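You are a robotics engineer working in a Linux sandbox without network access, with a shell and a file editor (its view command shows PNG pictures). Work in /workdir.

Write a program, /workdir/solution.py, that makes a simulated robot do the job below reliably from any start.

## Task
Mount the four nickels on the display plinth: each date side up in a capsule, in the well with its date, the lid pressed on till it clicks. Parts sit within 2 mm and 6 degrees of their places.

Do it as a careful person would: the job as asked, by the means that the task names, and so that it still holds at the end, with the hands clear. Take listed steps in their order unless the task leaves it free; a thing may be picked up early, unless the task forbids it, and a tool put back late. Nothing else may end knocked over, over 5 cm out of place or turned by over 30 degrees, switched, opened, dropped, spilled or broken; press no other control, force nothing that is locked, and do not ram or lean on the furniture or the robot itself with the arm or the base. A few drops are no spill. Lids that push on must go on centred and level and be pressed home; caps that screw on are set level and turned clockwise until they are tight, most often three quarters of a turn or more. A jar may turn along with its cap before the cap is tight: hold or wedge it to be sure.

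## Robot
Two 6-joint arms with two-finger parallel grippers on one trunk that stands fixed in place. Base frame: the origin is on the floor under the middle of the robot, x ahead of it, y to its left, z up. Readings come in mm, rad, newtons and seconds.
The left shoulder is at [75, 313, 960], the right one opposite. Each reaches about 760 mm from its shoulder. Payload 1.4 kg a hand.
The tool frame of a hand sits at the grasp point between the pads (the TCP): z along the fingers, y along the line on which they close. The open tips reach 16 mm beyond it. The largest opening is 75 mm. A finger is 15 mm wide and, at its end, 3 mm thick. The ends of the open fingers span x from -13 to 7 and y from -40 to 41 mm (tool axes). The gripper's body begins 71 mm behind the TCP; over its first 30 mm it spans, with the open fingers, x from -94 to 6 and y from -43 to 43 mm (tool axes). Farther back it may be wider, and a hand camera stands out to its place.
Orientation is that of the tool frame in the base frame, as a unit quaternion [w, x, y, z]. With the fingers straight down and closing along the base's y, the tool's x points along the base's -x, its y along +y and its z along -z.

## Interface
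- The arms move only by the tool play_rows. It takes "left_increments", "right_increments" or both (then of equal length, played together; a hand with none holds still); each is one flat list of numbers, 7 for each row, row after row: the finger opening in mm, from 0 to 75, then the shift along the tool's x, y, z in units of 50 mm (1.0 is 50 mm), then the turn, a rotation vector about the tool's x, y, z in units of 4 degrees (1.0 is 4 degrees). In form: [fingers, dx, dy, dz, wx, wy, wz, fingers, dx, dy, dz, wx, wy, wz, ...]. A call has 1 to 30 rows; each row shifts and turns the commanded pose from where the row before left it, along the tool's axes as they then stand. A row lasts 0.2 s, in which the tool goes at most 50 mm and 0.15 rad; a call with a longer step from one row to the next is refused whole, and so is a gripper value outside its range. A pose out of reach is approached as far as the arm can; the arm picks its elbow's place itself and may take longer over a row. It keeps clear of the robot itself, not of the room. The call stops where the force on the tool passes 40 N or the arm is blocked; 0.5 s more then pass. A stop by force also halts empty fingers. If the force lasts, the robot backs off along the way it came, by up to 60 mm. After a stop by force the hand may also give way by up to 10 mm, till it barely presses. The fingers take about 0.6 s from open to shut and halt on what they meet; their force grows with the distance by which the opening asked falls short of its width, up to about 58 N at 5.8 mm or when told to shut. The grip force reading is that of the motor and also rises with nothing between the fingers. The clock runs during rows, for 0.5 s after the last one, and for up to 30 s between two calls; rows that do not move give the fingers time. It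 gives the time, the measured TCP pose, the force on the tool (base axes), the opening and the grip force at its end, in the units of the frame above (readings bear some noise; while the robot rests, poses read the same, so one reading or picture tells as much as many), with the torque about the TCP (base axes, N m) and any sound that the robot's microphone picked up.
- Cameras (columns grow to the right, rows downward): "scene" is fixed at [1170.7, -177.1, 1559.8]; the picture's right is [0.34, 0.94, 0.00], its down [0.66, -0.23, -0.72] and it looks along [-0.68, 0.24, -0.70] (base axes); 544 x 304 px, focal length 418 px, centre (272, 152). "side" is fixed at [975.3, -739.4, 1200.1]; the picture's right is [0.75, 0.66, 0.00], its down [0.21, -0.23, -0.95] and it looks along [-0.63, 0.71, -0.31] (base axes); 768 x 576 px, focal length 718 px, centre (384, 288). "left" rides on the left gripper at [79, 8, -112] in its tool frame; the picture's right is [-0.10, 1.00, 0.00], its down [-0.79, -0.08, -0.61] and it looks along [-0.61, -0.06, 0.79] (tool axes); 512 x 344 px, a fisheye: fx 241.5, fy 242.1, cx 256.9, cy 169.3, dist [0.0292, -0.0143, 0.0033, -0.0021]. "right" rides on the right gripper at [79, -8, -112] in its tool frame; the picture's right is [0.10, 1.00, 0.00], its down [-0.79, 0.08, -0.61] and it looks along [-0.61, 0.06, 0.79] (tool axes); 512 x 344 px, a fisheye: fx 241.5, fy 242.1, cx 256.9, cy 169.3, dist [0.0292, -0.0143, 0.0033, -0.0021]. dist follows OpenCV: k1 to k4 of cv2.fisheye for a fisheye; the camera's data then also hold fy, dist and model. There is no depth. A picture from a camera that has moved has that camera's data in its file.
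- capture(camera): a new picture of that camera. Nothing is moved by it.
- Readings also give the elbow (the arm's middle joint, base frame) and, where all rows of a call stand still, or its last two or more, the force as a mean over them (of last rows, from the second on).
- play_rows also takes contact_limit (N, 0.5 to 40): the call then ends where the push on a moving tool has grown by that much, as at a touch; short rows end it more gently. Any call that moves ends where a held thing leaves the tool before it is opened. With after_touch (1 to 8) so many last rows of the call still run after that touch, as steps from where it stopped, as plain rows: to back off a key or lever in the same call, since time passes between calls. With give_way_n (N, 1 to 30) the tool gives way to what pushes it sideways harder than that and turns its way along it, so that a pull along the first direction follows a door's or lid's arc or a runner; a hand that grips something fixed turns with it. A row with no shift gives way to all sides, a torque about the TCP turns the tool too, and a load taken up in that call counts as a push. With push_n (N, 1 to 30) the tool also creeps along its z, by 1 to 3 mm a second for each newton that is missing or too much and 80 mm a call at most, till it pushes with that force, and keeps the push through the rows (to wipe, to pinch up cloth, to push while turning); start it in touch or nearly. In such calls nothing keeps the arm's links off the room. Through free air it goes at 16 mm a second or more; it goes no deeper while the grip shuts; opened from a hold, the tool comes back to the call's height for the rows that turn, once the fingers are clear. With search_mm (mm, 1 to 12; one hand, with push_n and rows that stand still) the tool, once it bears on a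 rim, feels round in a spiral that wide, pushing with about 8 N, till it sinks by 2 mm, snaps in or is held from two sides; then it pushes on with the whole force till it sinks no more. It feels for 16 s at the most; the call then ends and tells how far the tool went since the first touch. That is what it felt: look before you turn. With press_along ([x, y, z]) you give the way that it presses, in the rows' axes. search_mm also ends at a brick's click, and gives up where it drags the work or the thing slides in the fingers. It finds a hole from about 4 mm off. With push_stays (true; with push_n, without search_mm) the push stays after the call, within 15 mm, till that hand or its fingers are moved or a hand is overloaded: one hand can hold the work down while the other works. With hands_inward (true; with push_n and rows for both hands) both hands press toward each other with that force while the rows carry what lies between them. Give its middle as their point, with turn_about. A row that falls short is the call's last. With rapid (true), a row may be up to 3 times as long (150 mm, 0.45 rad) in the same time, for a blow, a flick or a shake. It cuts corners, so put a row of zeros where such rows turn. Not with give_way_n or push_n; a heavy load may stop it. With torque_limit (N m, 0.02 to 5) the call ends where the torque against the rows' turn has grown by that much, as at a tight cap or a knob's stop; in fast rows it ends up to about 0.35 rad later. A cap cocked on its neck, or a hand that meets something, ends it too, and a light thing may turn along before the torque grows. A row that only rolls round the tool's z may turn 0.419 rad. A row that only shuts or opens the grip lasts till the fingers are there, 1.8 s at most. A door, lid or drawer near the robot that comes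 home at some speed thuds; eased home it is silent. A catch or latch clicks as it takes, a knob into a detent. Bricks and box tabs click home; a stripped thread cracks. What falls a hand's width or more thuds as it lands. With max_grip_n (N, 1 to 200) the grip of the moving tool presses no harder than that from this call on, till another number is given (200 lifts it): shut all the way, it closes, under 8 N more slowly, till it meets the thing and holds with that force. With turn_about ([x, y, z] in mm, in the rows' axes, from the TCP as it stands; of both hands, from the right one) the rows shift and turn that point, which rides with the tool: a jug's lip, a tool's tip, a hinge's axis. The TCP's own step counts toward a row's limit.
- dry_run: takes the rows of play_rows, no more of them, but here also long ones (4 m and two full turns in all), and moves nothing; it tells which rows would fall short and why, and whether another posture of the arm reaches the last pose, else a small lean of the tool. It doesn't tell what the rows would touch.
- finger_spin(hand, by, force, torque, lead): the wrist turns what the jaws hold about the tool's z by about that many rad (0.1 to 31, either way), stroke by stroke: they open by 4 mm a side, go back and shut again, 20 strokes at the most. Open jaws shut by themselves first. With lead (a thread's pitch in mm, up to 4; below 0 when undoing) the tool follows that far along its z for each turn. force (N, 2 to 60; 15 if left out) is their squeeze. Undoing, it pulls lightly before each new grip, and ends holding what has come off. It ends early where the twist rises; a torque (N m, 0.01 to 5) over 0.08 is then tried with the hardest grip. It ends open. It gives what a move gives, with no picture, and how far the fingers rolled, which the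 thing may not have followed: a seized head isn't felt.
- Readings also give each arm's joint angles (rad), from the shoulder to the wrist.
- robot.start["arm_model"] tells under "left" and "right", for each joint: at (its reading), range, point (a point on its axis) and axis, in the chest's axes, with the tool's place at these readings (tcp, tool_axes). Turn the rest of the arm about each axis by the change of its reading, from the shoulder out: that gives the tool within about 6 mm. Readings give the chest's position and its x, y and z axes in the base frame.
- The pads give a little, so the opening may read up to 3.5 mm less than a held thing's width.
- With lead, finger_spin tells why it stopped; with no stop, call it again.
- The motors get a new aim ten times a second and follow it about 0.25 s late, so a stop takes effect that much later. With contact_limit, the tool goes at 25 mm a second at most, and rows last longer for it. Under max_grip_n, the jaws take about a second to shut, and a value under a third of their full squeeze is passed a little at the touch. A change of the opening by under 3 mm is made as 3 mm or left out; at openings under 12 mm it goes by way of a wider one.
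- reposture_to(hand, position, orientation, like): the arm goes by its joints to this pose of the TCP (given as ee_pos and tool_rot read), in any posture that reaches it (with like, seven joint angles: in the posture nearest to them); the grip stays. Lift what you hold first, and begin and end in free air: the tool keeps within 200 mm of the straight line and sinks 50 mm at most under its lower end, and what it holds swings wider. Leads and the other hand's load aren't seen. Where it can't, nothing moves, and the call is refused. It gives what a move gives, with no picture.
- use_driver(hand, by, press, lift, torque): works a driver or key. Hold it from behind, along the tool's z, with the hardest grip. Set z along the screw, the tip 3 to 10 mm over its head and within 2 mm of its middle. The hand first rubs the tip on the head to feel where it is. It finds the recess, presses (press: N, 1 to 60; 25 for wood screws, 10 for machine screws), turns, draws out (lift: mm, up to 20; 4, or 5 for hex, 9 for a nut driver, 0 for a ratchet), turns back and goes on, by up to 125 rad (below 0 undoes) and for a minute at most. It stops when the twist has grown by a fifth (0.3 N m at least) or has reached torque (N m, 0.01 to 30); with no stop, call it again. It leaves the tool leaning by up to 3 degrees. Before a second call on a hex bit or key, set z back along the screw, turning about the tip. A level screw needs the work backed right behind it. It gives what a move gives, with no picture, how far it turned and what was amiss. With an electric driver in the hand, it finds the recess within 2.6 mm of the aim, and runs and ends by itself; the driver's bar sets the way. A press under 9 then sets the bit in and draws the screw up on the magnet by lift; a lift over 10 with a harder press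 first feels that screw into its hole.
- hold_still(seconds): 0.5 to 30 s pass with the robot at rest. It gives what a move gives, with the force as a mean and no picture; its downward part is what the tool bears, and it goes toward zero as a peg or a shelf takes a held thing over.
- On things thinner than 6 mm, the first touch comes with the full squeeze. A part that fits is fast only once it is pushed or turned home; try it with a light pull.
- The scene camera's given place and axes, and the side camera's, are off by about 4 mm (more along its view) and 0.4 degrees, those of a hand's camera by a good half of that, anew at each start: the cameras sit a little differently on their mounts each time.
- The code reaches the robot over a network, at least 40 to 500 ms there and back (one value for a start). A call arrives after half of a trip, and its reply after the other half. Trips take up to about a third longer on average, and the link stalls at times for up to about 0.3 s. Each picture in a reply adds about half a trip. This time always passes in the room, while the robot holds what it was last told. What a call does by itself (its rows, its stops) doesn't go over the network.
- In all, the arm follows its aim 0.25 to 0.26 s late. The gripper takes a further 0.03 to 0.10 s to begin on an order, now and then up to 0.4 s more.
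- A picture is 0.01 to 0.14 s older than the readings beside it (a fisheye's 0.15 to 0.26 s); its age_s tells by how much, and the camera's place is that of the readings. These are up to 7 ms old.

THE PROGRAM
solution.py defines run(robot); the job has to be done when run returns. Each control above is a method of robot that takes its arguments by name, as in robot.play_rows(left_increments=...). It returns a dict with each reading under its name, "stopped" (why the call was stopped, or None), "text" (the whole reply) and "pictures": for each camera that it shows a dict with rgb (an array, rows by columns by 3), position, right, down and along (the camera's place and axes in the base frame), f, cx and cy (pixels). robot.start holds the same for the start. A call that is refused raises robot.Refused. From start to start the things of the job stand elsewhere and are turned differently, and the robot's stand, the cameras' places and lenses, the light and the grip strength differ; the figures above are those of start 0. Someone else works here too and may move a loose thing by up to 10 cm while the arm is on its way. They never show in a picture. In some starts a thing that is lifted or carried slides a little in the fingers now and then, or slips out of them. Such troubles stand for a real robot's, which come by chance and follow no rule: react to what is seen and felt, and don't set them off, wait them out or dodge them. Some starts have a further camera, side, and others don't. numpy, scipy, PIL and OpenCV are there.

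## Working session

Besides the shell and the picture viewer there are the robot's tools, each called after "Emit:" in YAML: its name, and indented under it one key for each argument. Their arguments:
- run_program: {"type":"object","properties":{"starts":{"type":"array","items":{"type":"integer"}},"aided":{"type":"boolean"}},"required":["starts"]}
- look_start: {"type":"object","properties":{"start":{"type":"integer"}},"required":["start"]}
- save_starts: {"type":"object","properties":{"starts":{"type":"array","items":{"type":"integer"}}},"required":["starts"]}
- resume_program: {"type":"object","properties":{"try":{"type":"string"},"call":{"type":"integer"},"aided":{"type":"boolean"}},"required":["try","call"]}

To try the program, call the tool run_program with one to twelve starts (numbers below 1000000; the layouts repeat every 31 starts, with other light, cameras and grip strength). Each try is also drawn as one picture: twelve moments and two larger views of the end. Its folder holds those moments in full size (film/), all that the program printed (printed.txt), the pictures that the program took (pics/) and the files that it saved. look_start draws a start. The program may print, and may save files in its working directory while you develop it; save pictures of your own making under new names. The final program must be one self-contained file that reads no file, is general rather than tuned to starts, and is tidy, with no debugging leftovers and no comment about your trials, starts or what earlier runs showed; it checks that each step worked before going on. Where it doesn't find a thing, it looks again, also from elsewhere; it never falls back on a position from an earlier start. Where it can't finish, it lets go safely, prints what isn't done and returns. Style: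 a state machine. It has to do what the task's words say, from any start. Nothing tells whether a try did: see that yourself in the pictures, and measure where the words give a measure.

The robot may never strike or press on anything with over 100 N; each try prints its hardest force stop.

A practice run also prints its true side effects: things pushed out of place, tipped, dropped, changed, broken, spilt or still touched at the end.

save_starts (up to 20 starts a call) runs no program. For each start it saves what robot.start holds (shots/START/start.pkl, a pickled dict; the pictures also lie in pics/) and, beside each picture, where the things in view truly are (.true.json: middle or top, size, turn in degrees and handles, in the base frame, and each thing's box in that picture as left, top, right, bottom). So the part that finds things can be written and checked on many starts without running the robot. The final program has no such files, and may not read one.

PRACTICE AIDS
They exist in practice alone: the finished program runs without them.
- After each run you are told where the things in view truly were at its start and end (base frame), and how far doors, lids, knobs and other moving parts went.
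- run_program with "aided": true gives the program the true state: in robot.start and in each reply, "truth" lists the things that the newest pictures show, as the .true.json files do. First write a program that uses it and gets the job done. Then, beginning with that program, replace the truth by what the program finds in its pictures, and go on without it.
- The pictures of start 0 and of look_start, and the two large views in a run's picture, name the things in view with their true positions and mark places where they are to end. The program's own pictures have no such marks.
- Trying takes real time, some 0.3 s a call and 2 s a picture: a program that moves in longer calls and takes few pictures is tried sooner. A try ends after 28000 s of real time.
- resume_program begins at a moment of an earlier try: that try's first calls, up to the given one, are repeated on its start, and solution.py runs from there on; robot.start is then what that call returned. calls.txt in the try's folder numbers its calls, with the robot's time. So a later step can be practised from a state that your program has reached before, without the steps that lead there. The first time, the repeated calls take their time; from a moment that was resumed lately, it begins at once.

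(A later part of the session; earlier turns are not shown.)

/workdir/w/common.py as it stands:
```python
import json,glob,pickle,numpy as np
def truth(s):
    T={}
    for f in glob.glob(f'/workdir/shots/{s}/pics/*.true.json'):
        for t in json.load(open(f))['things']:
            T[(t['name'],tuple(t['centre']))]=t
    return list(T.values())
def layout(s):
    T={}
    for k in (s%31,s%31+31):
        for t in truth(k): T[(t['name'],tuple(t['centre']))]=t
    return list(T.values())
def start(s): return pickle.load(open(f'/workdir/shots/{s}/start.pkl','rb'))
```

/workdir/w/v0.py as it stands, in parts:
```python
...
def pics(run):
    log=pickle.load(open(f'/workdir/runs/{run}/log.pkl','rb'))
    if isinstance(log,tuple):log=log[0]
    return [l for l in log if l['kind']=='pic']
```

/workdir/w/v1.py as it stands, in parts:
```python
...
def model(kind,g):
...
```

View /workdir/w/m.png

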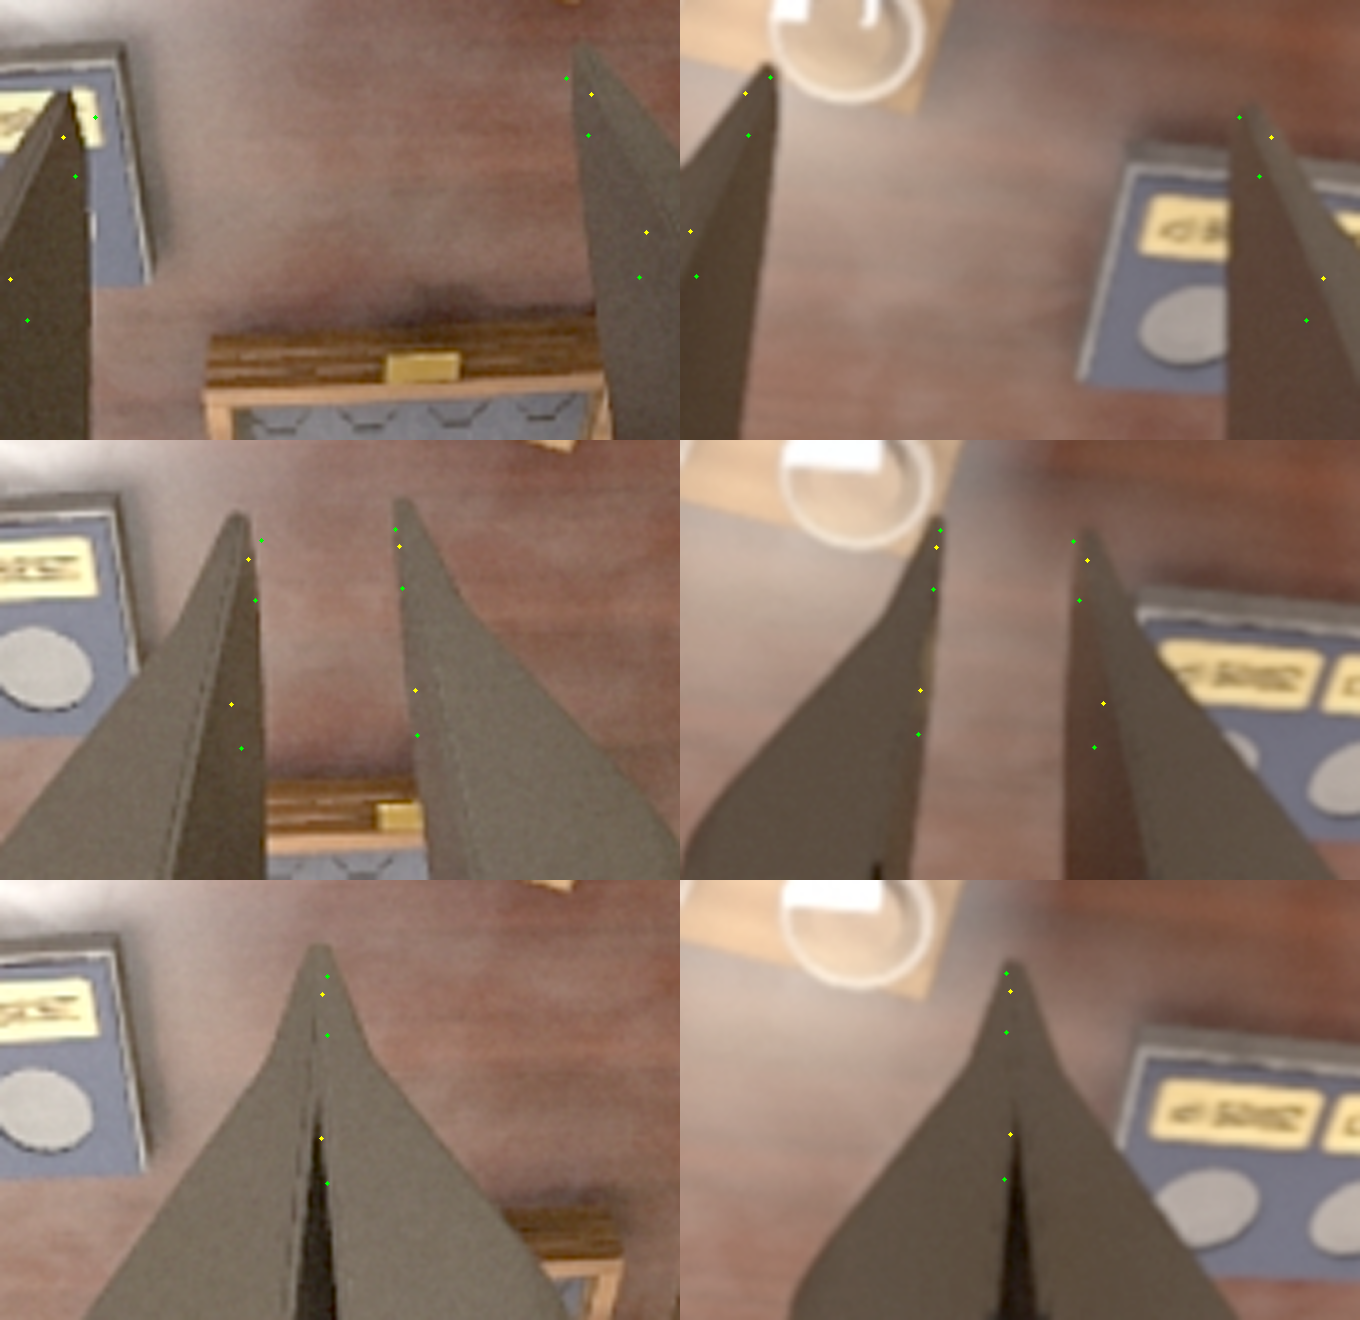

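```bash
mkdir -p /workdir/src; cd /workdir/src; cat > a_geom.py <<'E'
"""Mount four nickels on the display plinth: capsule, coin and lid for each dated well."""
import cv2
import numpy as np
from scipy import fft
from scipy.spatial.transform import Rotation

# ------------------------------------------------------------------ geometry (mm, rad)

UP = np.array([0.0, 0.0, 1.0])


def frame(position=(0, 0, 0), turn=(0, 0, 0)):
    """A 4x4 pose from a position and a rotation vector or matrix."""
    pose = np.eye(4)
    pose[:3, :3] = turn if np.ndim(turn) == 2 else Rotation.from_rotvec(turn).as_matrix()
    pose[:3, 3] = position
    return pose


def inverse(pose):
    return frame(-pose[:3, 3] @ pose[:3, :3], pose[:3, :3].T)


def transform(pose, points):
    return np.asarray(points, float) @ pose[:3, :3].T + pose[:3, 3]


def turn_of(pose):
    return Rotation.from_matrix(pose[:3, :3]).as_rotvec()


def difference(goal, pose):
    """Shift and turn, in the outer frame, that take pose to goal."""
    return np.r_[goal[:3, 3] - pose[:3, 3], turn_of(goal @ inverse(pose))]


def heading(vector):
    return np.arctan2(vector[1], vector[0])


def wrap(angle):
    return (angle + np.pi) % (2 * np.pi) - np.pi


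def length(vector):
    return float(np.linalg.norm(vector))
E
cat > b_vision.py <<'E'


# ------------------------------------------------------------------ vision
# An edge model is an array with one row for each point of an outline: place (3), tangent (3, counter-
# clockwise from above), colour weights (3, higher inside), side (+1: seen only where the outline faces
# the camera, -1: only where it faces away) and group (outlines that share one blur allowance).

GROUPS = 5


def outline(points, tangents, contrast, group, side=0):
    return np.c_[points, tangents, np.tile([*contrast, side, group], (len(points), 1))]


def polyline(corners, contrast, group, spacing=2.5, inset=1.5):
    parts = []
    for start, end in zip(np.array(corners[:-1], float), np.array(corners[1:], float)):
        span = length(end - start)
        along = np.linspace(inset, span - inset, max(2, int(span / spacing)))
        tangent = (end - start) / span
        parts.append(outline(start + along[:, None] * tangent, np.tile(tangent, (len(along), 1)), contrast, group))
    return np.vstack(parts)


def rectangle(centre, width, depth, contrast, group):
    signs = [(1, 1), (-1, 1), (-1, -1), (1, -1), (1, 1)]
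    return polyline([np.add(centre, (a * width / 2, b * depth / 2, 0)) for a, b in signs], contrast, group)


def circle(centre, radius, contrast, group, side=0, count=48):
    angle = np.arange(count) * 2 * np.pi / count
    outward = np.c_[np.cos(angle), np.sin(angle), np.zeros(count)]
    return outline(centre + radius * outward, np.cross(UP, outward), contrast, group, side)


class View:
    """A picture with its lens, its given pose and a mask of the pixels that show nothing of use."""

    def __init__(self, picture):
        self.lens = picture
        self.pose = frame(picture["position"], Rotation.from_matrix(
            np.array([picture["right"], picture["down"], picture["along"]]).T).as_matrix())
        self.rgb = cv2.GaussianBlur(picture["rgb"].astype(np.float32), (0, 0), 0.7)
        self.hidden = cv2.dilate((cv2.blur(self.rgb.max(2), (5, 5)) < 4).astype(np.uint8), np.ones((9, 9)))

    def project(self, points):
        """Pixels of points given in the camera's frame."""
        lens = self.lens
        if "dist" in lens:
            radius = np.hypot(points[..., 0], points[..., 1]) + 1e-9
            angle = np.minimum(np.arctan2(radius, points[..., 2]), 1.4)
            scale = angle * np.polyval([*lens["dist"][::-1], 1], angle ** 2) / radius
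        else:
            scale = 1 / np.maximum(points[..., 2], 1.0)
        focal = np.array([lens["f"], lens.get("fy", lens["f"])])
        return points[..., :2] * scale[..., None] * focal + [lens["cx"] - 0.5, lens["cy"] - 0.5]

    def sample(self, pixels):
        return cv2.remap(self.rgb, pixels.astype(np.float32), None, cv2.INTER_LINEAR, borderMode=cv2.BORDER_REPLICATE)

    def shows(self, pixels):
        rows, columns = self.hidden.shape
        inside = (pixels > 3).all(-1) & (pixels < [columns - 4, rows - 4]).all(-1)
        index = np.where(inside[..., None], pixels, 0).round().astype(int)
        return inside & (self.hidden[index[..., 1], index[..., 0]] == 0)

    def hide(self, points, margin=3):
        """Masks the hull of points given in the camera's frame."""
        hull = cv2.convexHull(self.project(points).round().astype(np.int32))
        cv2.fillConvexPoly(self.hidden, hull, 1)
        cv2.polylines(self.hidden, [hull], True, 1, 2 * margin)

    def find_edges(self, model, to_camera, reach):
        """Looks across each model edge, up to reach pixels away, for the step in colour that it makes."""
        place, tangent, contrast = model[:, :3], model[:, 3:6], model[:, 6:9]
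        pixels = self.project(transform(to_camera, place))
        along = self.project(transform(to_camera, place + 0.1 * tangent)) - pixels
        outward = along[:, ::-1] * [-1, 1] / (np.linalg.norm(along, axis=1)[:, None] + 1e-9)
        facing = ((inverse(to_camera)[:3, 3] - place) * np.cross(tangent, UP)).sum(1)
        visible = self.shows(pixels) & (facing * model[:, 9] >= 0)
        offsets = np.arange(-reach - 1, reach + 1.01, 0.5)
        profile = (self.sample(pixels[:, None] + offsets[:, None] * outward[:, None]) * contrast[:, None]).sum(2)
        step = profile[:, :-2] - profile[:, 2:]
        before, middle, after, offsets = step[:, :-2], step[:, 1:-1], step[:, 2:], offsets[2:-2]
        merit = np.where((middle >= before) & (middle > after), middle, 0) * np.exp(-0.5 * (offsets / reach) ** 2)
        best = np.arange(len(model)), merit.argmax(1)
        bend = np.minimum(before[best] - 2 * middle[best] + after[best], -1e-6)
        offset = offsets[best[1]] + np.clip(0.25 * (before[best] - after[best]) / bend, -0.5, 0.5)
        strength = np.where(visible & (merit[best] > 2.5), np.minimum(middle[best] / 15, 1), 0)
        return pixels + offset[:, None] * outward, outward, strength, visible


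class Fit:
    """The rigid motion of a model that lays its edges best on one or more pictures.

    shots holds (view, model, model-to-camera pose); spread is how far the model may be off (three shifts,
    three turns about pivot); reaches are the widths in pixels of the successive edge searches.
    """

    def __init__(self, shots, spread, reaches, pivot=(0, 0, 0)):
        self.pivot, self.spread = np.array(pivot, float), np.array(spread, float)
        state = np.zeros(6 + GROUPS)
        for reach in reaches:
            found = [view.find_edges(model, pose @ self.motion_of(state), reach) for view, model, pose in shots]
            strength, visible = (np.concatenate([edges[k] for edges in found]) for k in (2, 3))
            prior = 1 / np.r_[self.spread, np.full(GROUPS, 0.4 / reach)] ** 2
            misses = self.misses(shots, found, state)
            slope = np.array([self.misses(shots, found, state + 1e-4 * unit) - misses
                              for unit in np.eye(len(state))]).T / 1e-4
            for _ in range(5):
                weight = strength / (1 + (misses / max(0.35, 0.2 * reach)) ** 2)
                change = -np.linalg.solve(slope.T @ (slope * weight[:, None]) + np.diag(prior),
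                                          slope.T @ (weight * misses) + prior * state)
                state, misses = state + change, misses + slope @ change
        self.state, self.motion = state, self.motion_of(state)
        self.agreeing = (np.abs(misses) < 0.7) & (strength > 0)
        self.count = int(self.agreeing.sum())
        self.share = self.count / max(1, visible.sum())
        self.found, self.residual = found, misses  # DEV

    def motion_of(self, state):
        return frame(self.pivot + state[:3], state[3:6]) @ frame(-self.pivot)

    def misses(self, shots, found, state):
        motion = self.motion_of(state)
        return np.concatenate([
            ((view.project(transform(pose @ motion, model[:, :3])) - edges[0]) * edges[1]).sum(1)
            + state[6 + model[:, 10].astype(int)] for (view, model, pose), edges in zip(shots, found)])


def search(view, camera, model, centre, span, yaws, cell):
    """The best level pose of a model within span of centre, and its score (up to 1), by edge directions."""
    size = fft.next_fast_len(int(2 * (span + np.abs(model[:, :2]).max() + 20) / cell))
    axis = (np.arange(2 * size) - size) * cell / 2
    x, y = np.meshgrid(axis, axis, indexing="ij")
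    layers = []
    for group in np.unique(model[:, 10]):
        edges = model[model[:, 10] == group]
        ground = np.stack([x, y, np.full_like(x, edges[:, 2].mean())], -1) + centre
        pixels = view.project(transform(inverse(camera), ground))
        shade = cv2.GaussianBlur(view.sample(pixels) @ edges[0, 6:9].astype(np.float32), (0, 0), 1.6)[::2, ::2]
        fall_x, fall_y = np.gradient(-shade)
        fall = (fall_x + 1j * fall_y) * view.shows(pixels[::2, ::2])
        layers.append((fft.fft2((fall / (np.abs(fall) + 6)).astype(np.complex64)), edges))
    allowed = np.hypot(x, y)[::2, ::2] <= span
    best = (-1.0, None)
    for yaw in yaws:
        total = 0
        for spectrum, edges in layers:
            place = (edges[:, 0] + 1j * edges[:, 1]) * np.exp(1j * yaw) / cell
            kernel = np.zeros((size, size), np.complex64)
            np.add.at(kernel, (place.real.round().astype(int), place.imag.round().astype(int)),
                      (edges[:, 4] - 1j * edges[:, 3]) * np.exp(1j * yaw))
            total = total + spectrum * np.conj(fft.fft2(kernel))
        score = np.where(allowed, fft.ifft2(total).real, 0) / len(model)
        i, j = np.unravel_index(score.argmax(), score.shape)
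        if score[i, j] > best[0]:
            best = (float(score[i, j]), frame(np.add(centre, (axis[2 * i], axis[2 * j], 0)), yaw * UP))
    return best
E
cat > c_things.py <<'E'


# ------------------------------------------------------------------ the things of the job
# A board's frame lies under its middle on the table, x along its length.

TABLE_HEIGHT = 760.0
RED, BLUE, YELLOW = (1, 0, 0), (0, 0, 1), (0.7, 0.7, -1.4)
LIGHT, DARK, PALE = (0.33, 0.34, 0.33), (-0.33, -0.34, -0.33), (-0.4, 0, 1.2)
ROW = (-75, -25, 25, 75)
SQUARE = ((-28, -30), (-28, 30), (28, -30), (28, 30))
PLINTH_TOP, WELL_RADIUS, WELL_DEPTH, BOARD_TOP = 18.0, 15.9, 2.1, 6.7


def board_edges(kind):
    if kind == "plinth":
        return np.vstack([rectangle((x, -24, PLINTH_TOP), 44, 18, RED, 0) for x in ROW]
                         + [circle((x, 12, PLINTH_TOP), WELL_RADIUS, RED, 1, 1) for x in ROW]
                         + [circle((x, 12, PLINTH_TOP - WELL_DEPTH), WELL_RADIUS, RED, 2, -1) for x in ROW])
    if kind == "coin":
        rim = rectangle((0, 0, BOARD_TOP), 200, 62, YELLOW, 1)
        return np.vstack([rectangle((x, -20, BOARD_TOP), 44, 18, BLUE, 0) for x in ROW] + [rim[rim[:, 1] > -7]])
    rim = rectangle((0, 0, BOARD_TOP), 100, 110, YELLOW, 0)
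    if kind == "capsule":
        return np.vstack([rim] + [circle((x, y, 23), 10.9, LIGHT, 1) for x, y in SQUARE]
                         + [circle((x, y, 23), 14.7, DARK, 2) for x, y in SQUARE])
    return np.vstack([rim] + [circle((x, y, 22), 17.3, BLUE, 1) for x, y in SQUARE])
E
cd ../w; cat > build.sh <<'E'
cd /workdir/src; cat [a-y]_*.py > /workdir/w/lib.py
E
sh build.sh; cat > t1.py <<'E'
from lib import *
from common import *
import time
N={'plinth':'display plinth','coin':'find board','capsule':'capsule board','lid':'lid board'}
for s in range(40):
    st=start(s);T={t['name']:t for t in layout(s)};out=[]
    t0=time.time()
    for cam in('scene','side'):
      if cam not in st['pictures']:continue
      v=View(st['pictures'][cam]);out.append('|')
      for k,n in N.items():
        sc,P=search(v,v.pose,board_edges(k),(520,0,760),450,np.radians(np.arange(0,360 if k in('plinth','coin') else 180,4)),3.5)
        if n in T:
            e=length(P[:2,3]-T[n]['centre'][:2]);a=np.degrees(wrap(heading(P[:,0])-np.radians(T[n]['yaw'])))
            if k in('capsule','lid'):a=(a+90)%180-90
            out.append(f'{sc:.2f} {e:3.0f} {a:4.0f}'+('*' if e>20 or abs(a)>8 else ' '))
        else: out.append(f'{sc:.2f}   ?    ? ')
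    print(f'{s:2}',*out,round(time.time()-t0,1))
E
python t1.py
```

```text
 0 | 0.77   2    3  0.69   1    2  0.29   5    2  0.62   2    2  | 0.61   9   -1  0.73   6   -2  0.39  12   -2  0.56   6    2  1.7
 1 | 0.78   4    2  0.72   7   -2  0.44   7   -1  0.57   4    1  | 0.68  14   -2  0.73  11   -2  0.38  18   -1  0.63  10    1  1.6
 2 | 0.78   9    1  0.74   7   -1  0.38   8    1  0.60   8   -2  | 0.71   8    1  0.75   3   -1  0.43   4    1  0.57   8   -2  1.5
 3 | 0.78  12    0  0.72   ?    ?  0.31  14   -1  0.67  10    1  | 0.64   4    0  0.75   ?    ?  0.46   5   -1  0.56  11    1  1.5
 4 | 0.77   7    0  0.72   ?    ?  0.42   6   -2  0.61  10    0  | 0.52   5    0  0.64   ?    ?  0.42   4   -2  0.48  13    0  1.5
 5 | 0.76   9    0  0.71   6   -1  0.29   7    0  0.68   8   -1  | 0.72   2    0  0.75   1   -1  0.43   3    0  0.68   4   -1  1.5
 6 | 0.81   6   -1  0.73  11   -1  0.41   9    3  0.64   9    2  | 0.80   3   -1  0.79   0   -1  0.38   2   -1  0.72   2   -2  1.5
 7 | 0.78   5   -1  0.63   6    0  0.38   3    2  0.57   6    0  | 0.68   3   -1  0.73   3    0  0.45   2    2  0.50   7    0  1.5
 8 | 0.79   4   -1  0.65   7    2  0.40   6   -1  0.67   4   -2  | 0.66   7   -1  0.68   5   -2  0.44  11   -1  0.59   6   -2  1.5
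 9 | 0.79   2    0  0.73   5    0  0.39   2   -1  0.64   2   -1  | 0.56  28    0* 0.75  17    0  0.49  16   -1  0.60  24   -1* 1.7
10 | 0.74   2   -1  0.60   3    1  0.39   2    0  0.54   3    1  | 0.71  17   -1  0.68  11    1  0.36  18    0  0.63  12    1  1.5
11 | 0.79   8    2  0.73   7    2  0.29   7    0  0.69   7   -1  | 0.72  20    2  0.77  16    2  0.47  15    0  0.59  22   -1* 1.6
12 | 0.76   6   -2  0.73   ?    ?  0.37   ?    ?  0.63   7    1  | 0.59   6    2  0.73   ?    ?  0.48   ?    ?  0.52   4    1  1.5
13 | 0.77  16    0  0.73  19    0  0.31  18    0  0.62  14    2  | 0.74   6    0  0.76   2    0  0.56   3    0  0.55   4    2  1.5
14 | 0.75   8    1  0.68   9    1  0.43   ?    ?  0.61  10    1  | 0.60   9    1  0.75   9    1  0.43   ?    ?  0.57  13    1  1.5
15 | 0.79   4    1  0.75   6    1  0.28   7   -1  0.67   2    1  | 0.73   4    1  0.79   7    1  0.44   4   -1  0.60   7    1  1.5
16 | 0.75  12    0  0.63  13    1  0.31  10    3  0.62   ?    ?  | 0.74   6    0  0.70   7    1  0.36   5   -1  0.63   ?    ?  1.7
17 | 0.76  14    1  0.67   ?    ?  0.38  12   -1  0.57  13   -1  | 0.68   3    1  0.71   ?    ?  0.51   0   -1  0.56   3   -1  1.8
18 | 0.79   5   -1  0.65   5   -1  0.33   ?    ?  0.64   6    2  | 0.73   2   -1  0.70   3   -1  0.43   ?    ?  0.58   2   -2  1.8
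19 | 0.73   5   -2  0.70   6    0  0.30   8    1  0.59   3    0  | 0.72   7    2  0.79   9    0  0.42   7    1  0.69   7    0  1.8
20 | 0.72   8   -1  0.70   7   -1  0.46  10   -1  0.56  12   -1  | 0.69   7   -1  0.69   5   -1  0.41   4   -1  0.64   3   -1  1.8
21 | 0.77   6    2  0.67  14    1  0.35   9    0  0.68   ?    ?  | 0.74   5   -2  0.69   7    1  0.41   4    0  0.59   ?    ?  1.8
22 | 0.77   4    1  0.71   3   -1  0.49   3    1  0.61   6    0  | 0.74   2    1  0.75   4   -1  0.36   3    1  0.67   1    0  1.9
23 | 0.76  10    1  0.72   ?    ?  0.28  10   -1  0.70   ?    ?  | 0.71   4    1  0.77   ?    ?  0.42   5   -1  0.57   ?    ?  2.0
24 | 0.80   8    1  0.75   8    1  0.34  10    2  0.68   9    2  | 0.68   3    1  0.64   3    1  0.40   5    2  0.55   2    2  1.9
25 | 0.80   8    1  0.66   9   -1  0.34   8    1  0.60   5    3  | 0.78   4    1  0.75   4   -1  0.39   1    1  0.70   2   -1  1.9
26 | 0.66   5   -2  0.66   7   -1  0.38   4   -1  0.60   9    0  | 0.74   3   -2  0.76   4   -1  0.43   4   -1  0.63   2    0  2.0
27 | 0.76   3   -1  0.73   ?    ?  0.33   3    3  0.62   2    0  | 0.73   6   -1  0.74   ?    ?  0.35   6   -1  0.62   6    0  1.9
28 | 0.76  17    0  0.65  16    2  0.33  18    0  0.58  21    2* | 0.60  23    0* 0.70  15    2  0.44  15    0  0.52  17   -2  1.8
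29 | 0.75   7    1  0.61   ?    ?  0.45   5    1  0.64   8    2  | 0.70   2    1  0.75   ?    ?  0.50   0    1  0.58   4    2  1.8
30 | 0.74   8   -2  0.72   ?    ?  0.31  13    0  0.67   ?    ?  | 0.66   5    2  0.72   ?    ?  0.51   4    0  0.54   ?    ?  1.8
31 | 0.79   1   -1  0.55   5    2  0.31   4   -2  0.66   2    2  | 0.67   4   -1  0.68  10   -2  0.46   4   -2  0.55 447  -38* 1.8
32 | 0.77   4   -2  0.70   6   -2  0.44   5   -1  0.69   7    1  | 0.69  11   -2  0.74   8   -2  0.42  13   -1  0.68   7    1  1.9
33 | 0.76   8    1  0.74   7   -1  0.33   8   -3  0.65   5   -2  | 0.75   9    1  0.77   5   -1  0.43   8    1  0.59  11   -2  1.9
34 | 0.78  11    0  0.62   ?    ?  0.38   8   -1  0.64  13    1  | 0.76   4    0  0.71   ?    ?  0.41   2   -1  0.64   1    1  1.9
35 | 0.73   7    0  0.69   ?    ?  0.27   9   -2  0.58   8    0  | 0.72  16    0  0.67   ?    ?  0.41  22   -2* 0.66  10    0  2.0
36 | 0.77   6    0  0.74   8   -1  0.31   7    0  0.63  12   -1  | 0.74   6    0  0.76   6   -1  0.46  10    0  0.71   6   -1  1.9
37 | 0.74   0   -1  0.74   0   -1  0.44   2   -1  0.58   2   -2  | 0.52   4   -1  0.63   3   -1  0.43   7   -1  0.43   3   -2  2.0
38 | 0.76   8   -1  0.71   8    0  0.27   8    2  0.63   3    0  | 0.75   4   -1  0.79   5    0  0.42   2    2  0.60   5    0  1.9
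39 | 0.79   1   -1  0.72   0    2  0.31   2   -1  0.64   2   -2  | 0.59   5   -1  0.72   7    2  0.40   7   -1  0.58   4   -2  1.8
```

```bash
cd /workdir/w; cat > fing.py <<'E'
from lib import *
import v0
from common import start
from scipy.optimize import least_squares
np.set_printoptions(precision=2,suppress=True,linewidth=200)
def tpose(r,h):
    q=r[h+'_tool_rot'];return frame(r[h+'_ee_pos'],Rotation.from_quat([*q[1:],q[0]]).as_matrix())
def model(g,op,camy):
    A=np.array([g[0],g[1],16]);B=g[2:5];C=np.array([g[5],g[6],-45]);I0=np.array([g[7],0,10]);I1=np.array([g[8],0,-25])
    out=[]
    for s in(-1,1):
        def seg(a,b,n):
            t=np.linspace(.08,.92,n)[:,None];a=np.array(a)*[1,s,1]+[0,s*op/2,0];b=np.array(b)*[1,s,1]+[0,s*op/2,0]
            return outline(a+t*(b-a),np.tile(-s*(b-a)/length(b-a),(n,1)),(-1,0,0),0)
        out+=[seg(A,B,16),seg(B,C,16),seg([g[0],0.5,16],A-[0,.5,0],3)]
        if op/2-s*camy>1: out.append(seg(I1,I0,16))
    return np.vstack(out)
L=v0.pics('008_start1');S=[]
for i in [*range(15,22),*range(33,40)]:
    l=L[i];v=View(l['r']['pictures'][l['c']]);T=inverse(v.pose)@tpose(l['last'],l['h'])
    S.append((v,l['last'][l['h']+'_opening'],T,int(l['h']=='right')))
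g=np.array([2.5,1.7,6,7.5,-10,6,24,-6,-25.]);off=np.array([[3.,-1,1],[0,0,0]]);dil=np.zeros(2)
for reach in(10,8,6,4,3,2,2):
    F=[v.find_edges(model(g,op,inverse(T)[1,3]),T@frame(off[k]),reach) for v,op,T,k in S]
    def res(x):
        r=[]
        for (v,op,T,k),f in zip(S,F):
            m=model(x[:9],op,inverse(T)[1,3]);r.append((((v.project(transform(T,m[:,:3]+x[9+3*k:12+3*k]))-f[0])*f[1]).sum(1)+x[15+k])*f[2])
        return np.r_[np.concatenate(r),(x[0]-2.5)*10,x[15:]*3,(x[2]-6)*.1]
    x=least_squares(res,np.r_[g,off.ravel(),dil],loss='cauchy',f_scale=max(.3,reach*.2)).x;g,off,dil=x[:9],x[9:15].reshape(2,3),x[15:]
    r=res(x);print(reach,g,off.ravel(),dil,np.median(abs(r[r!=0])),(r!=0).mean())
T_=[]
for i in(0,4,6,7,11,13):
    v,op,T,k=S[i];im=cv2.resize(np.clip(255*(v.lens['rgb'][120:210,175:345,::-1]/255.)**.6,0,255).astype(np.uint8),None,fx=4,fy=4,interpolation=cv2.INTER_CUBIC)
    for uv in v.project(transform(T,model(g,op,inverse(T)[1,3])[:,:3]+off[k])): cv2.circle(im,tuple(((uv-[175,120]+.5)*4).astype(int)),1,(0,255,0),-1)
    T_.append(im)
cv2.imwrite('m.png',np.vstack([np.hstack([T_[i],T_[i+3]]) for i in range(3)]))
O=[]
for s in range(40):
    st=start(s)
    for h in('left','right'):
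        v=View(st['pictures'][h]);T=inverse(v.pose)@tpose(st,h)
        f=Fit([(v,model(g,st[h+'_opening'],inverse(T)[1,3]),T)],[4,4,4,1e-4,1e-4,1e-4],(12,9,6,4,3,2,2))
        O.append([*f.state[:3],f.share,*inverse(T)[:3,3]])
O=np.array(O);ok=O[:,3]>.6;print(ok.mean(),O[ok].mean(0),O[ok].std(0));print(O[:12])
E
python fing.py
```

```text
10 [  2.5    2.48   3.13   8.73 -14.34   0.81  23.37 -18.65 -42.27] [ 8.86 -0.43 -9.16  0.53  0.99 -0.17] [-0.57 -0.84] 0.34676667938790756 0.9554093567251462
8 [  2.5    2.84   3.07   7.36 -11.89   2.36  21.51 -24.17 -44.02] [ 8.32 -0.35 -7.08  0.73  0.97  0.78] [-1.67 -1.48] 0.3477993660071199 0.9685672514619883
6 [  2.5    3.01   3.03   7.76 -12.53   2.27  21.71 -24.29 -43.86] [ 8.15 -0.37 -6.86  0.47  0.97  1.32] [-1.77 -1.63] 0.30525375960933904 0.9656432748538012
4 [  2.5    3.17   2.84   7.88 -12.28   2.2   21.89 -23.89 -43.4 ] [ 7.92 -0.39 -6.45  0.2   0.99  1.75] [-1.78 -1.64] 0.254647286081117 0.956140350877193
3 [  2.5    3.25   2.64   8.01 -11.88   2.14  22.05 -23.06 -42.27] [ 7.55 -0.42 -5.94 -0.16  1.    2.19] [-1.64 -1.55] 0.2182542210784646 0.9027777777777778
2 [  2.5    3.34   2.61   8.1  -11.86   2.15  22.13 -22.63 -41.17] [ 7.21 -0.4  -5.48 -0.49  1.04  2.69] [-1.5  -1.49] 0.16742207770568707 0.7997076023391813
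2 [  2.5    3.33   2.51   8.14 -11.75   2.23  22.06 -22.52 -40.96] [ 7.2  -0.4  -5.51 -0.5   1.04  2.66] [-1.46 -1.45] 0.1666906384998137 0.8092105263157895
0.2875 [   4.12   -0.23   -3.15    0.66   79.36   -6.44 -112.5 ] [2.02 1.38 2.08 0.05 0.37 4.47 0.46]
[[   2.07   -2.02   -3.94    0.39   79.11    7.61 -112.16]
 [   2.      1.45   -2.96    0.65   79.46   -8.19 -112.45]
 [   5.63   -0.26   -4.36    0.59   78.86    8.24 -111.75]
 [  -0.14    0.55   -1.12    0.6    79.27   -7.72 -112.6 ]
 [   6.07    1.23   -4.42    0.41   79.88    7.91 -112.15]
 [   3.97    0.65   -2.77    0.68   79.38   -7.7  -112.42]
 [   3.84   -1.68   -0.76    0.45   79.06    8.1  -111.97]
 [   3.21    0.04   -7.85    0.58   79.15   -7.65 -112.76]
 [   0.71    3.24   -2.34    0.47   79.32    8.31 -112.06]
 [   4.73    0.38   -4.56    0.6    79.59   -7.49 -112.83]
 [   5.38    1.79   -2.12    0.52   79.57    8.19 -111.95]
 [   3.47    2.42   -0.64    0.66   79.56   -8.01 -112.59]]
```

View /workdir/w/m.png

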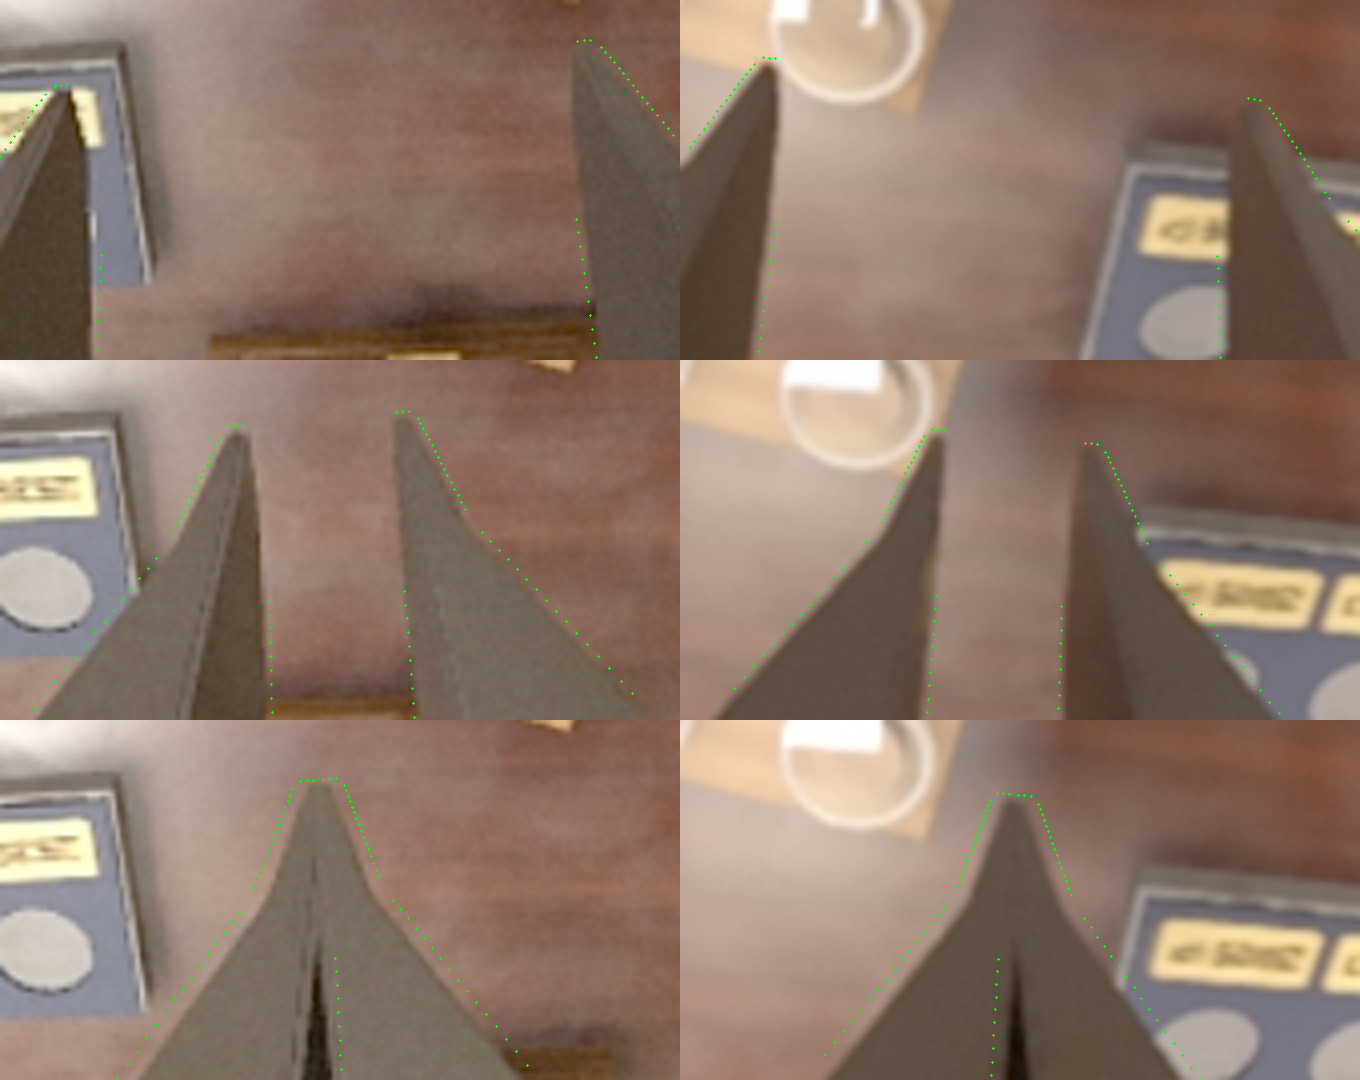

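```bash
cd /workdir/w; python - <<'E'
s=open('fing.py').read()
s=s.replace("I0=np.array([g[7],0,10]);I1=np.array([g[8],0,-25])","I0=np.array([g[7],0,14]);I1=np.array([g[8],0,0]);I2=np.array([g[9],0,-25])")
s=s.replace("if op/2-s*camy>1: out.append(seg(I1,I0,16))","if op/2-s*camy>1 and op>8: out+=[seg(I1,I0,10),seg(I2,I1,12)]")
s=s.replace("g=np.array([2.5,1.7,6,7.5,-10,6,24,-6,-25.]);off=np.array([[3.,-1,1],[0,0,0]])","g=np.array([2.5,1.7,3.5,7,-11,3,21,-4,-14,-30.]);off=np.array([[6.,-.4,-5],[-1,1,2]])")
s=s.replace("x[:9]","x[:10]").replace("x[9+3*k:12+3*k]","x[10+3*k:13+3*k]").replace("x[15+k]","x[16+k]").replace("x[15:]*3","x[16:]*30").replace("x[9:15]","x[10:16]").replace("x[15:]","x[16:]")
s=s.replace("loss='cauchy',f_scale=max(.3,reach*.2)","loss='soft_l1',f_scale=.3").replace("(10,8,6,4,3,2,2)","(5,4,3,3,2,2)")
open('fing.py','w').write(s)
E
python fing.py
```

```text
5 [  2.5    2.5    3.04   7.35 -12.16   2.6   21.41 -10.61 -23.94 -38.33] [ 7.35 -0.42 -7.65 -0.32  0.9   0.85] [-0.   -0.23] 0.25586687816113374 0.9645776566757494
4 [  2.5    2.54   3.34   7.15 -12.29   2.81  21.23 -11.94 -23.69 -37.08] [ 7.1  -0.39 -7.01 -0.55  0.89  1.46] [-0.02 -0.26] 0.27452523903276393 0.9584468664850136
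3 [  2.5    2.55   3.19   7.08 -11.73   2.86  21.19 -11.92 -23.96 -37.15] [ 7.15 -0.4  -7.17 -0.48  0.89  1.27] [-0.02 -0.25] 0.257542603592717 0.9536784741144414
3 [  2.5    2.55   3.21   7.12 -11.92   2.8   21.25 -11.98 -23.88 -37.1 ] [ 7.14 -0.4  -7.14 -0.52  0.89  1.38] [-0.02 -0.26] 0.2638759005059788 0.9529972752043597
2 [  2.5    2.56   3.18   7.13 -11.87   2.35  21.72 -12.04 -23.92 -37.18] [ 7.16 -0.4  -7.21 -0.49  0.9   1.27] [-0.02 -0.26] 0.25059468396262236 0.9332425068119891
2 [  2.5    2.57   3.17   7.17 -11.93   2.35  21.73 -12.01 -23.84 -37.11] [ 7.12 -0.4  -7.14 -0.53  0.9   1.37] [-0.03 -0.27] 0.24596854360694875 0.9332425068119891
0.85 [   3.75    0.03   -2.27    0.85   79.44   -1.14 -112.36] [2.12 1.31 2.78 0.11 0.34 7.71 0.41]
[[   2.02   -1.54   -2.29    0.63   79.11    7.61 -112.16]
 [   1.25    1.62   -0.55    0.94   79.46   -8.19 -112.45]
 [   6.47   -0.05   -6.      0.8    78.86    8.24 -111.75]
 [  -0.81    0.8     1.71    0.89   79.27   -7.72 -112.6 ]
 [   5.81    1.42   -2.65    0.79   79.88    7.91 -112.15]
 [   5.19    0.39   -5.68    0.93   79.38   -7.7  -112.42]
 [   3.32   -2.14    0.2     0.6    79.06    8.1  -111.97]
 [   2.48    0.25   -5.42    0.89   79.15   -7.65 -112.76]
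 [  -0.38    3.13    0.88    0.47   79.32    8.31 -112.06]
 [   4.57    0.64   -3.29    0.96   79.59   -7.49 -112.83]
 [   5.08    2.16   -0.29    0.9    79.57    8.19 -111.95]
 [   5.02    2.09   -4.49    0.92   79.56   -8.01 -112.59]]
```

View /workdir/w/m.png

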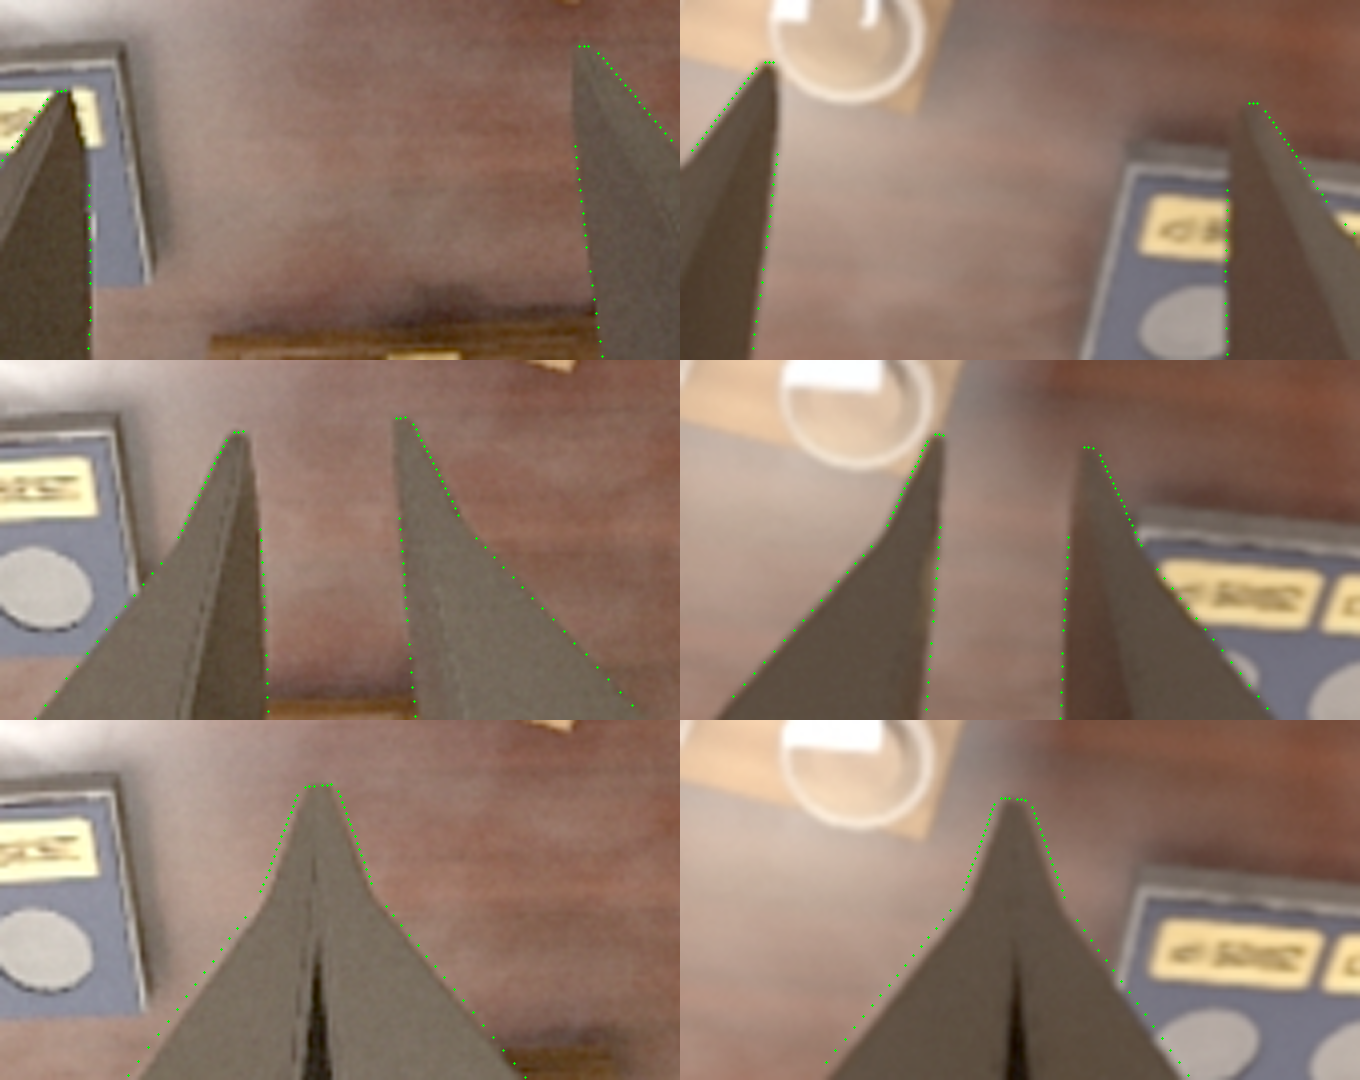

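```bash
cd /workdir/src; cat > d_chain.py <<'E'


# ------------------------------------------------------------------ kinematics

JOINTS = [0, 1, 3, 4, 5, 6]     # of the seven readings: base, shoulder, elbow, wrist pitch, wrist yaw, roll


def tool_turn(yaw, tilt):
    """Tool axes with the closing line level; a positive tilt leans the fingers toward yaw, away from the camera."""
    return Rotation.from_euler("ZY", [yaw, -tilt]).as_matrix() @ np.diag([-1.0, 1.0, -1.0])


class Chain:
    def __init__(self, model, chest):
        self.zero = np.array(model["at"])[JOINTS]
        self.limits = np.array(model["range"])[JOINTS]
        self.points = transform(chest, model["point"])[JOINTS]
        axes = np.array(model["axis"])[JOINTS] @ chest[:3, :3].T
        self.axes = axes / np.linalg.norm(axes, axis=1)[:, None]
        self.tool = chest @ frame(model["tcp"], Rotation.from_matrix(np.array(model["tool_axes"]).T).as_matrix())

    def forward(self, joints, point=(0, 0, 0)):
        """Pose of a point of the tool, and its Jacobian."""
        link, axes, points = np.eye(4), [], []
        turns = Rotation.from_rotvec(self.axes * (joints - self.zero)[:, None]).as_matrix()
        for axis, origin, turn in zip(self.axes, self.points, turns):
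            axes.append(link[:3, :3] @ axis)
            points.append(transform(link, origin))
            link = link @ frame(origin - turn @ origin, turn)
        pose = link @ self.tool @ frame(point)
        return pose, np.vstack([np.cross(axes, pose[:3, 3] - points).T, np.transpose(axes)])

    def solve(self, goal, joints, point=(0, 0, 0)):
        """Joints for a pose of a point of the tool, or None where the arm has no room to spare for it."""
        joints, scale = np.array(joints, float), np.array([1, 1, 1, 300, 300, 300])
        for _ in range(40):
            pose, jacobian = self.forward(joints, point)
            error, jacobian = difference(goal, pose) * scale, jacobian * scale[:, None]
            if np.abs(error).max() < 0.002:
                return joints
            step = np.linalg.solve(jacobian.T @ jacobian + np.eye(6), jacobian.T @ error)
            joints = joints + step * min(1, 0.3 / np.abs(step).max())
            joints[2] = max(joints[2], 0.3)
        return None
E
cd ../w; sh build.sh; cat > reach.py <<'E'
from lib import *
from common import *
np.set_printoptions(precision=2,suppress=True,linewidth=200)
st=start(1);C=Chain(st['arm_model']['left'],frame((0,0,960)))
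def sol(r,z,th,roll):
    yaw=np.sign(roll)*1.7;q=np.array([0,.8,1.2,1,1.57,roll])
    for _ in range(6):
        q=C.solve(frame((60+r,300,z),tool_turn(yaw,np.radians(th))),q,(0,0,16))
        if q is None:return None,None
        yaw+=(roll-q[5])*.9
    return q,yaw
for th in(0,-15,-20,-25,-30,-35):
  for roll in(1.85,):
    for z in(778,800,830,860):
        best=None
        for r in range(420,700,5):
            q,y=sol(r,z,th,roll)
            if q is None or q[2]<.5:break
            best=(r,q,np.degrees(y))
        print(th,z,best)
for r in(260,350,450,550):print(r,*sol(r,780,-30,1.85),*sol(r,860,-30,1.85))
q,y=sol(560,780,-30,1.85);print(C.forward(q,(0,0,16))[1])
E
python reach.py
```

```text
0 778 (530, array([-0.08,  1.19,  0.72,  1.24,  1.57,  1.85]), np.float64(110.57931414094212))
0 800 (530, array([-0.08,  1.18,  0.65,  1.31,  1.57,  1.85]), np.float64(110.5793141440959))
0 830 (520, array([-0.08,  1.09,  0.71,  1.35,  1.57,  1.85]), np.float64(110.66755688886263))
0 860 (515, array([-0.08,  1.06,  0.64,  1.44,  1.57,  1.85]), np.float64(110.71296766395771))
-15 778 (535, array([-0.16,  1.1 ,  0.97,  1.  ,  1.32,  1.85]), np.float64(114.78046639536305))
-15 800 (530, array([-0.16,  1.04,  0.99,  1.04,  1.32,  1.85]), np.float64(114.86897357767067))
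-15 830 (525, array([-0.17,  0.98,  0.98,  1.11,  1.32,  1.85]), np.float64(114.9591898568707))
-15 860 (515, array([-0.17,  0.9 ,  1.01,  1.16,  1.32,  1.85]), np.float64(115.14495274852858))
-20 778 (535, array([-0.19,  1.07,  1.05,  0.92,  1.23,  1.85]), np.float64(115.86914817346248))
-20 800 (530, array([-0.19,  1.01,  1.08,  0.96,  1.23,  1.85]), np.float64(115.97228631247081))
-20 830 (525, array([-0.19,  0.95,  1.07,  1.02,  1.23,  1.85]), np.float64(116.07707028643192))
-20 860 (520, array([-0.19,  0.9 ,  1.05,  1.1 ,  1.23,  1.85]), np.float64(116.18413766361729))
-25 778 (530, array([-0.22,  1.03,  1.17,  0.82,  1.15,  1.85]), np.float64(116.89825191435745))
-25 800 (530, array([-0.22,  1.  ,  1.15,  0.88,  1.15,  1.85]), np.float64(116.89825190784664))
-25 830 (525, array([-0.22,  0.93,  1.15,  0.94,  1.15,  1.85]), np.float64(117.01755044319961))
-25 860 (520, array([-0.22,  0.87,  1.14,  1.02,  1.15,  1.85]), np.float64(117.13919964081437))
-30 778 (530, array([-0.24,  1.03,  1.23,  0.75,  1.06,  1.85]), np.float64(117.63944427132964))
-30 800 (525, array([-0.24,  0.97,  1.26,  0.78,  1.06,  1.85]), np.float64(117.77242583895972))
-30 830 (525, array([-0.24,  0.92,  1.22,  0.86,  1.06,  1.85]), np.float64(117.77242584300322))
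-30 860 (515, array([-0.25,  0.83,  1.25,  0.92,  1.06,  1.85]), np.float64(118.0463755928912))
-35 778 (525, array([-0.26,  1.01,  1.32,  0.65,  0.98,  1.85]), np.float64(118.33355558325269))
-35 800 (525, array([-0.26,  0.97,  1.31,  0.71,  0.98,  1.85]), np.float64(118.33355564651262))
-35 830 (520, array([-0.27,  0.89,  1.32,  0.77,  0.98,  1.85]), np.float64(118.48239991765713))
-35 860 (515, array([-0.27,  0.83,  1.32,  0.84,  0.98,  1.85]), np.float64(118.63424303383745))
260 [-0.5   0.22  2.72  0.06  1.06  1.85] 2.3177506826009866 [-0.5  -0.13  2.59  0.54  1.06  1.85] 2.317750682967976
350 [-0.37  0.47  2.3   0.24  1.06  1.85] 2.1808196451138273 [-0.37  0.23  2.2   0.57  1.06  1.85] 2.180819644585048
450 [-0.28  0.75  1.77  0.48  1.06  1.85] 2.0967528729662472 [-0.28  0.58  1.69  0.73  1.06  1.85] 2.0967528728931315
550 None None None NoneTraceback (most recent call last):
  File "/workdir/w/reach.py", line 22, in <module>
    q,y=sol(560,780,-30,1.85);print(C.forward(q,(0,0,16))[1])
                                    ~~~~~~~~~^^^^^^^^^^^^
  File "/workdir/w/lib.py", line 256, in forward
    turns = Rotation.from_rotvec(self.axes * (joints - self.zero)[:, None]).as_matrix()
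                                              ~~~~~~~^~~~~~~~~~~
TypeError: unsupported operand type(s) for -: 'NoneType' and 'float'
```

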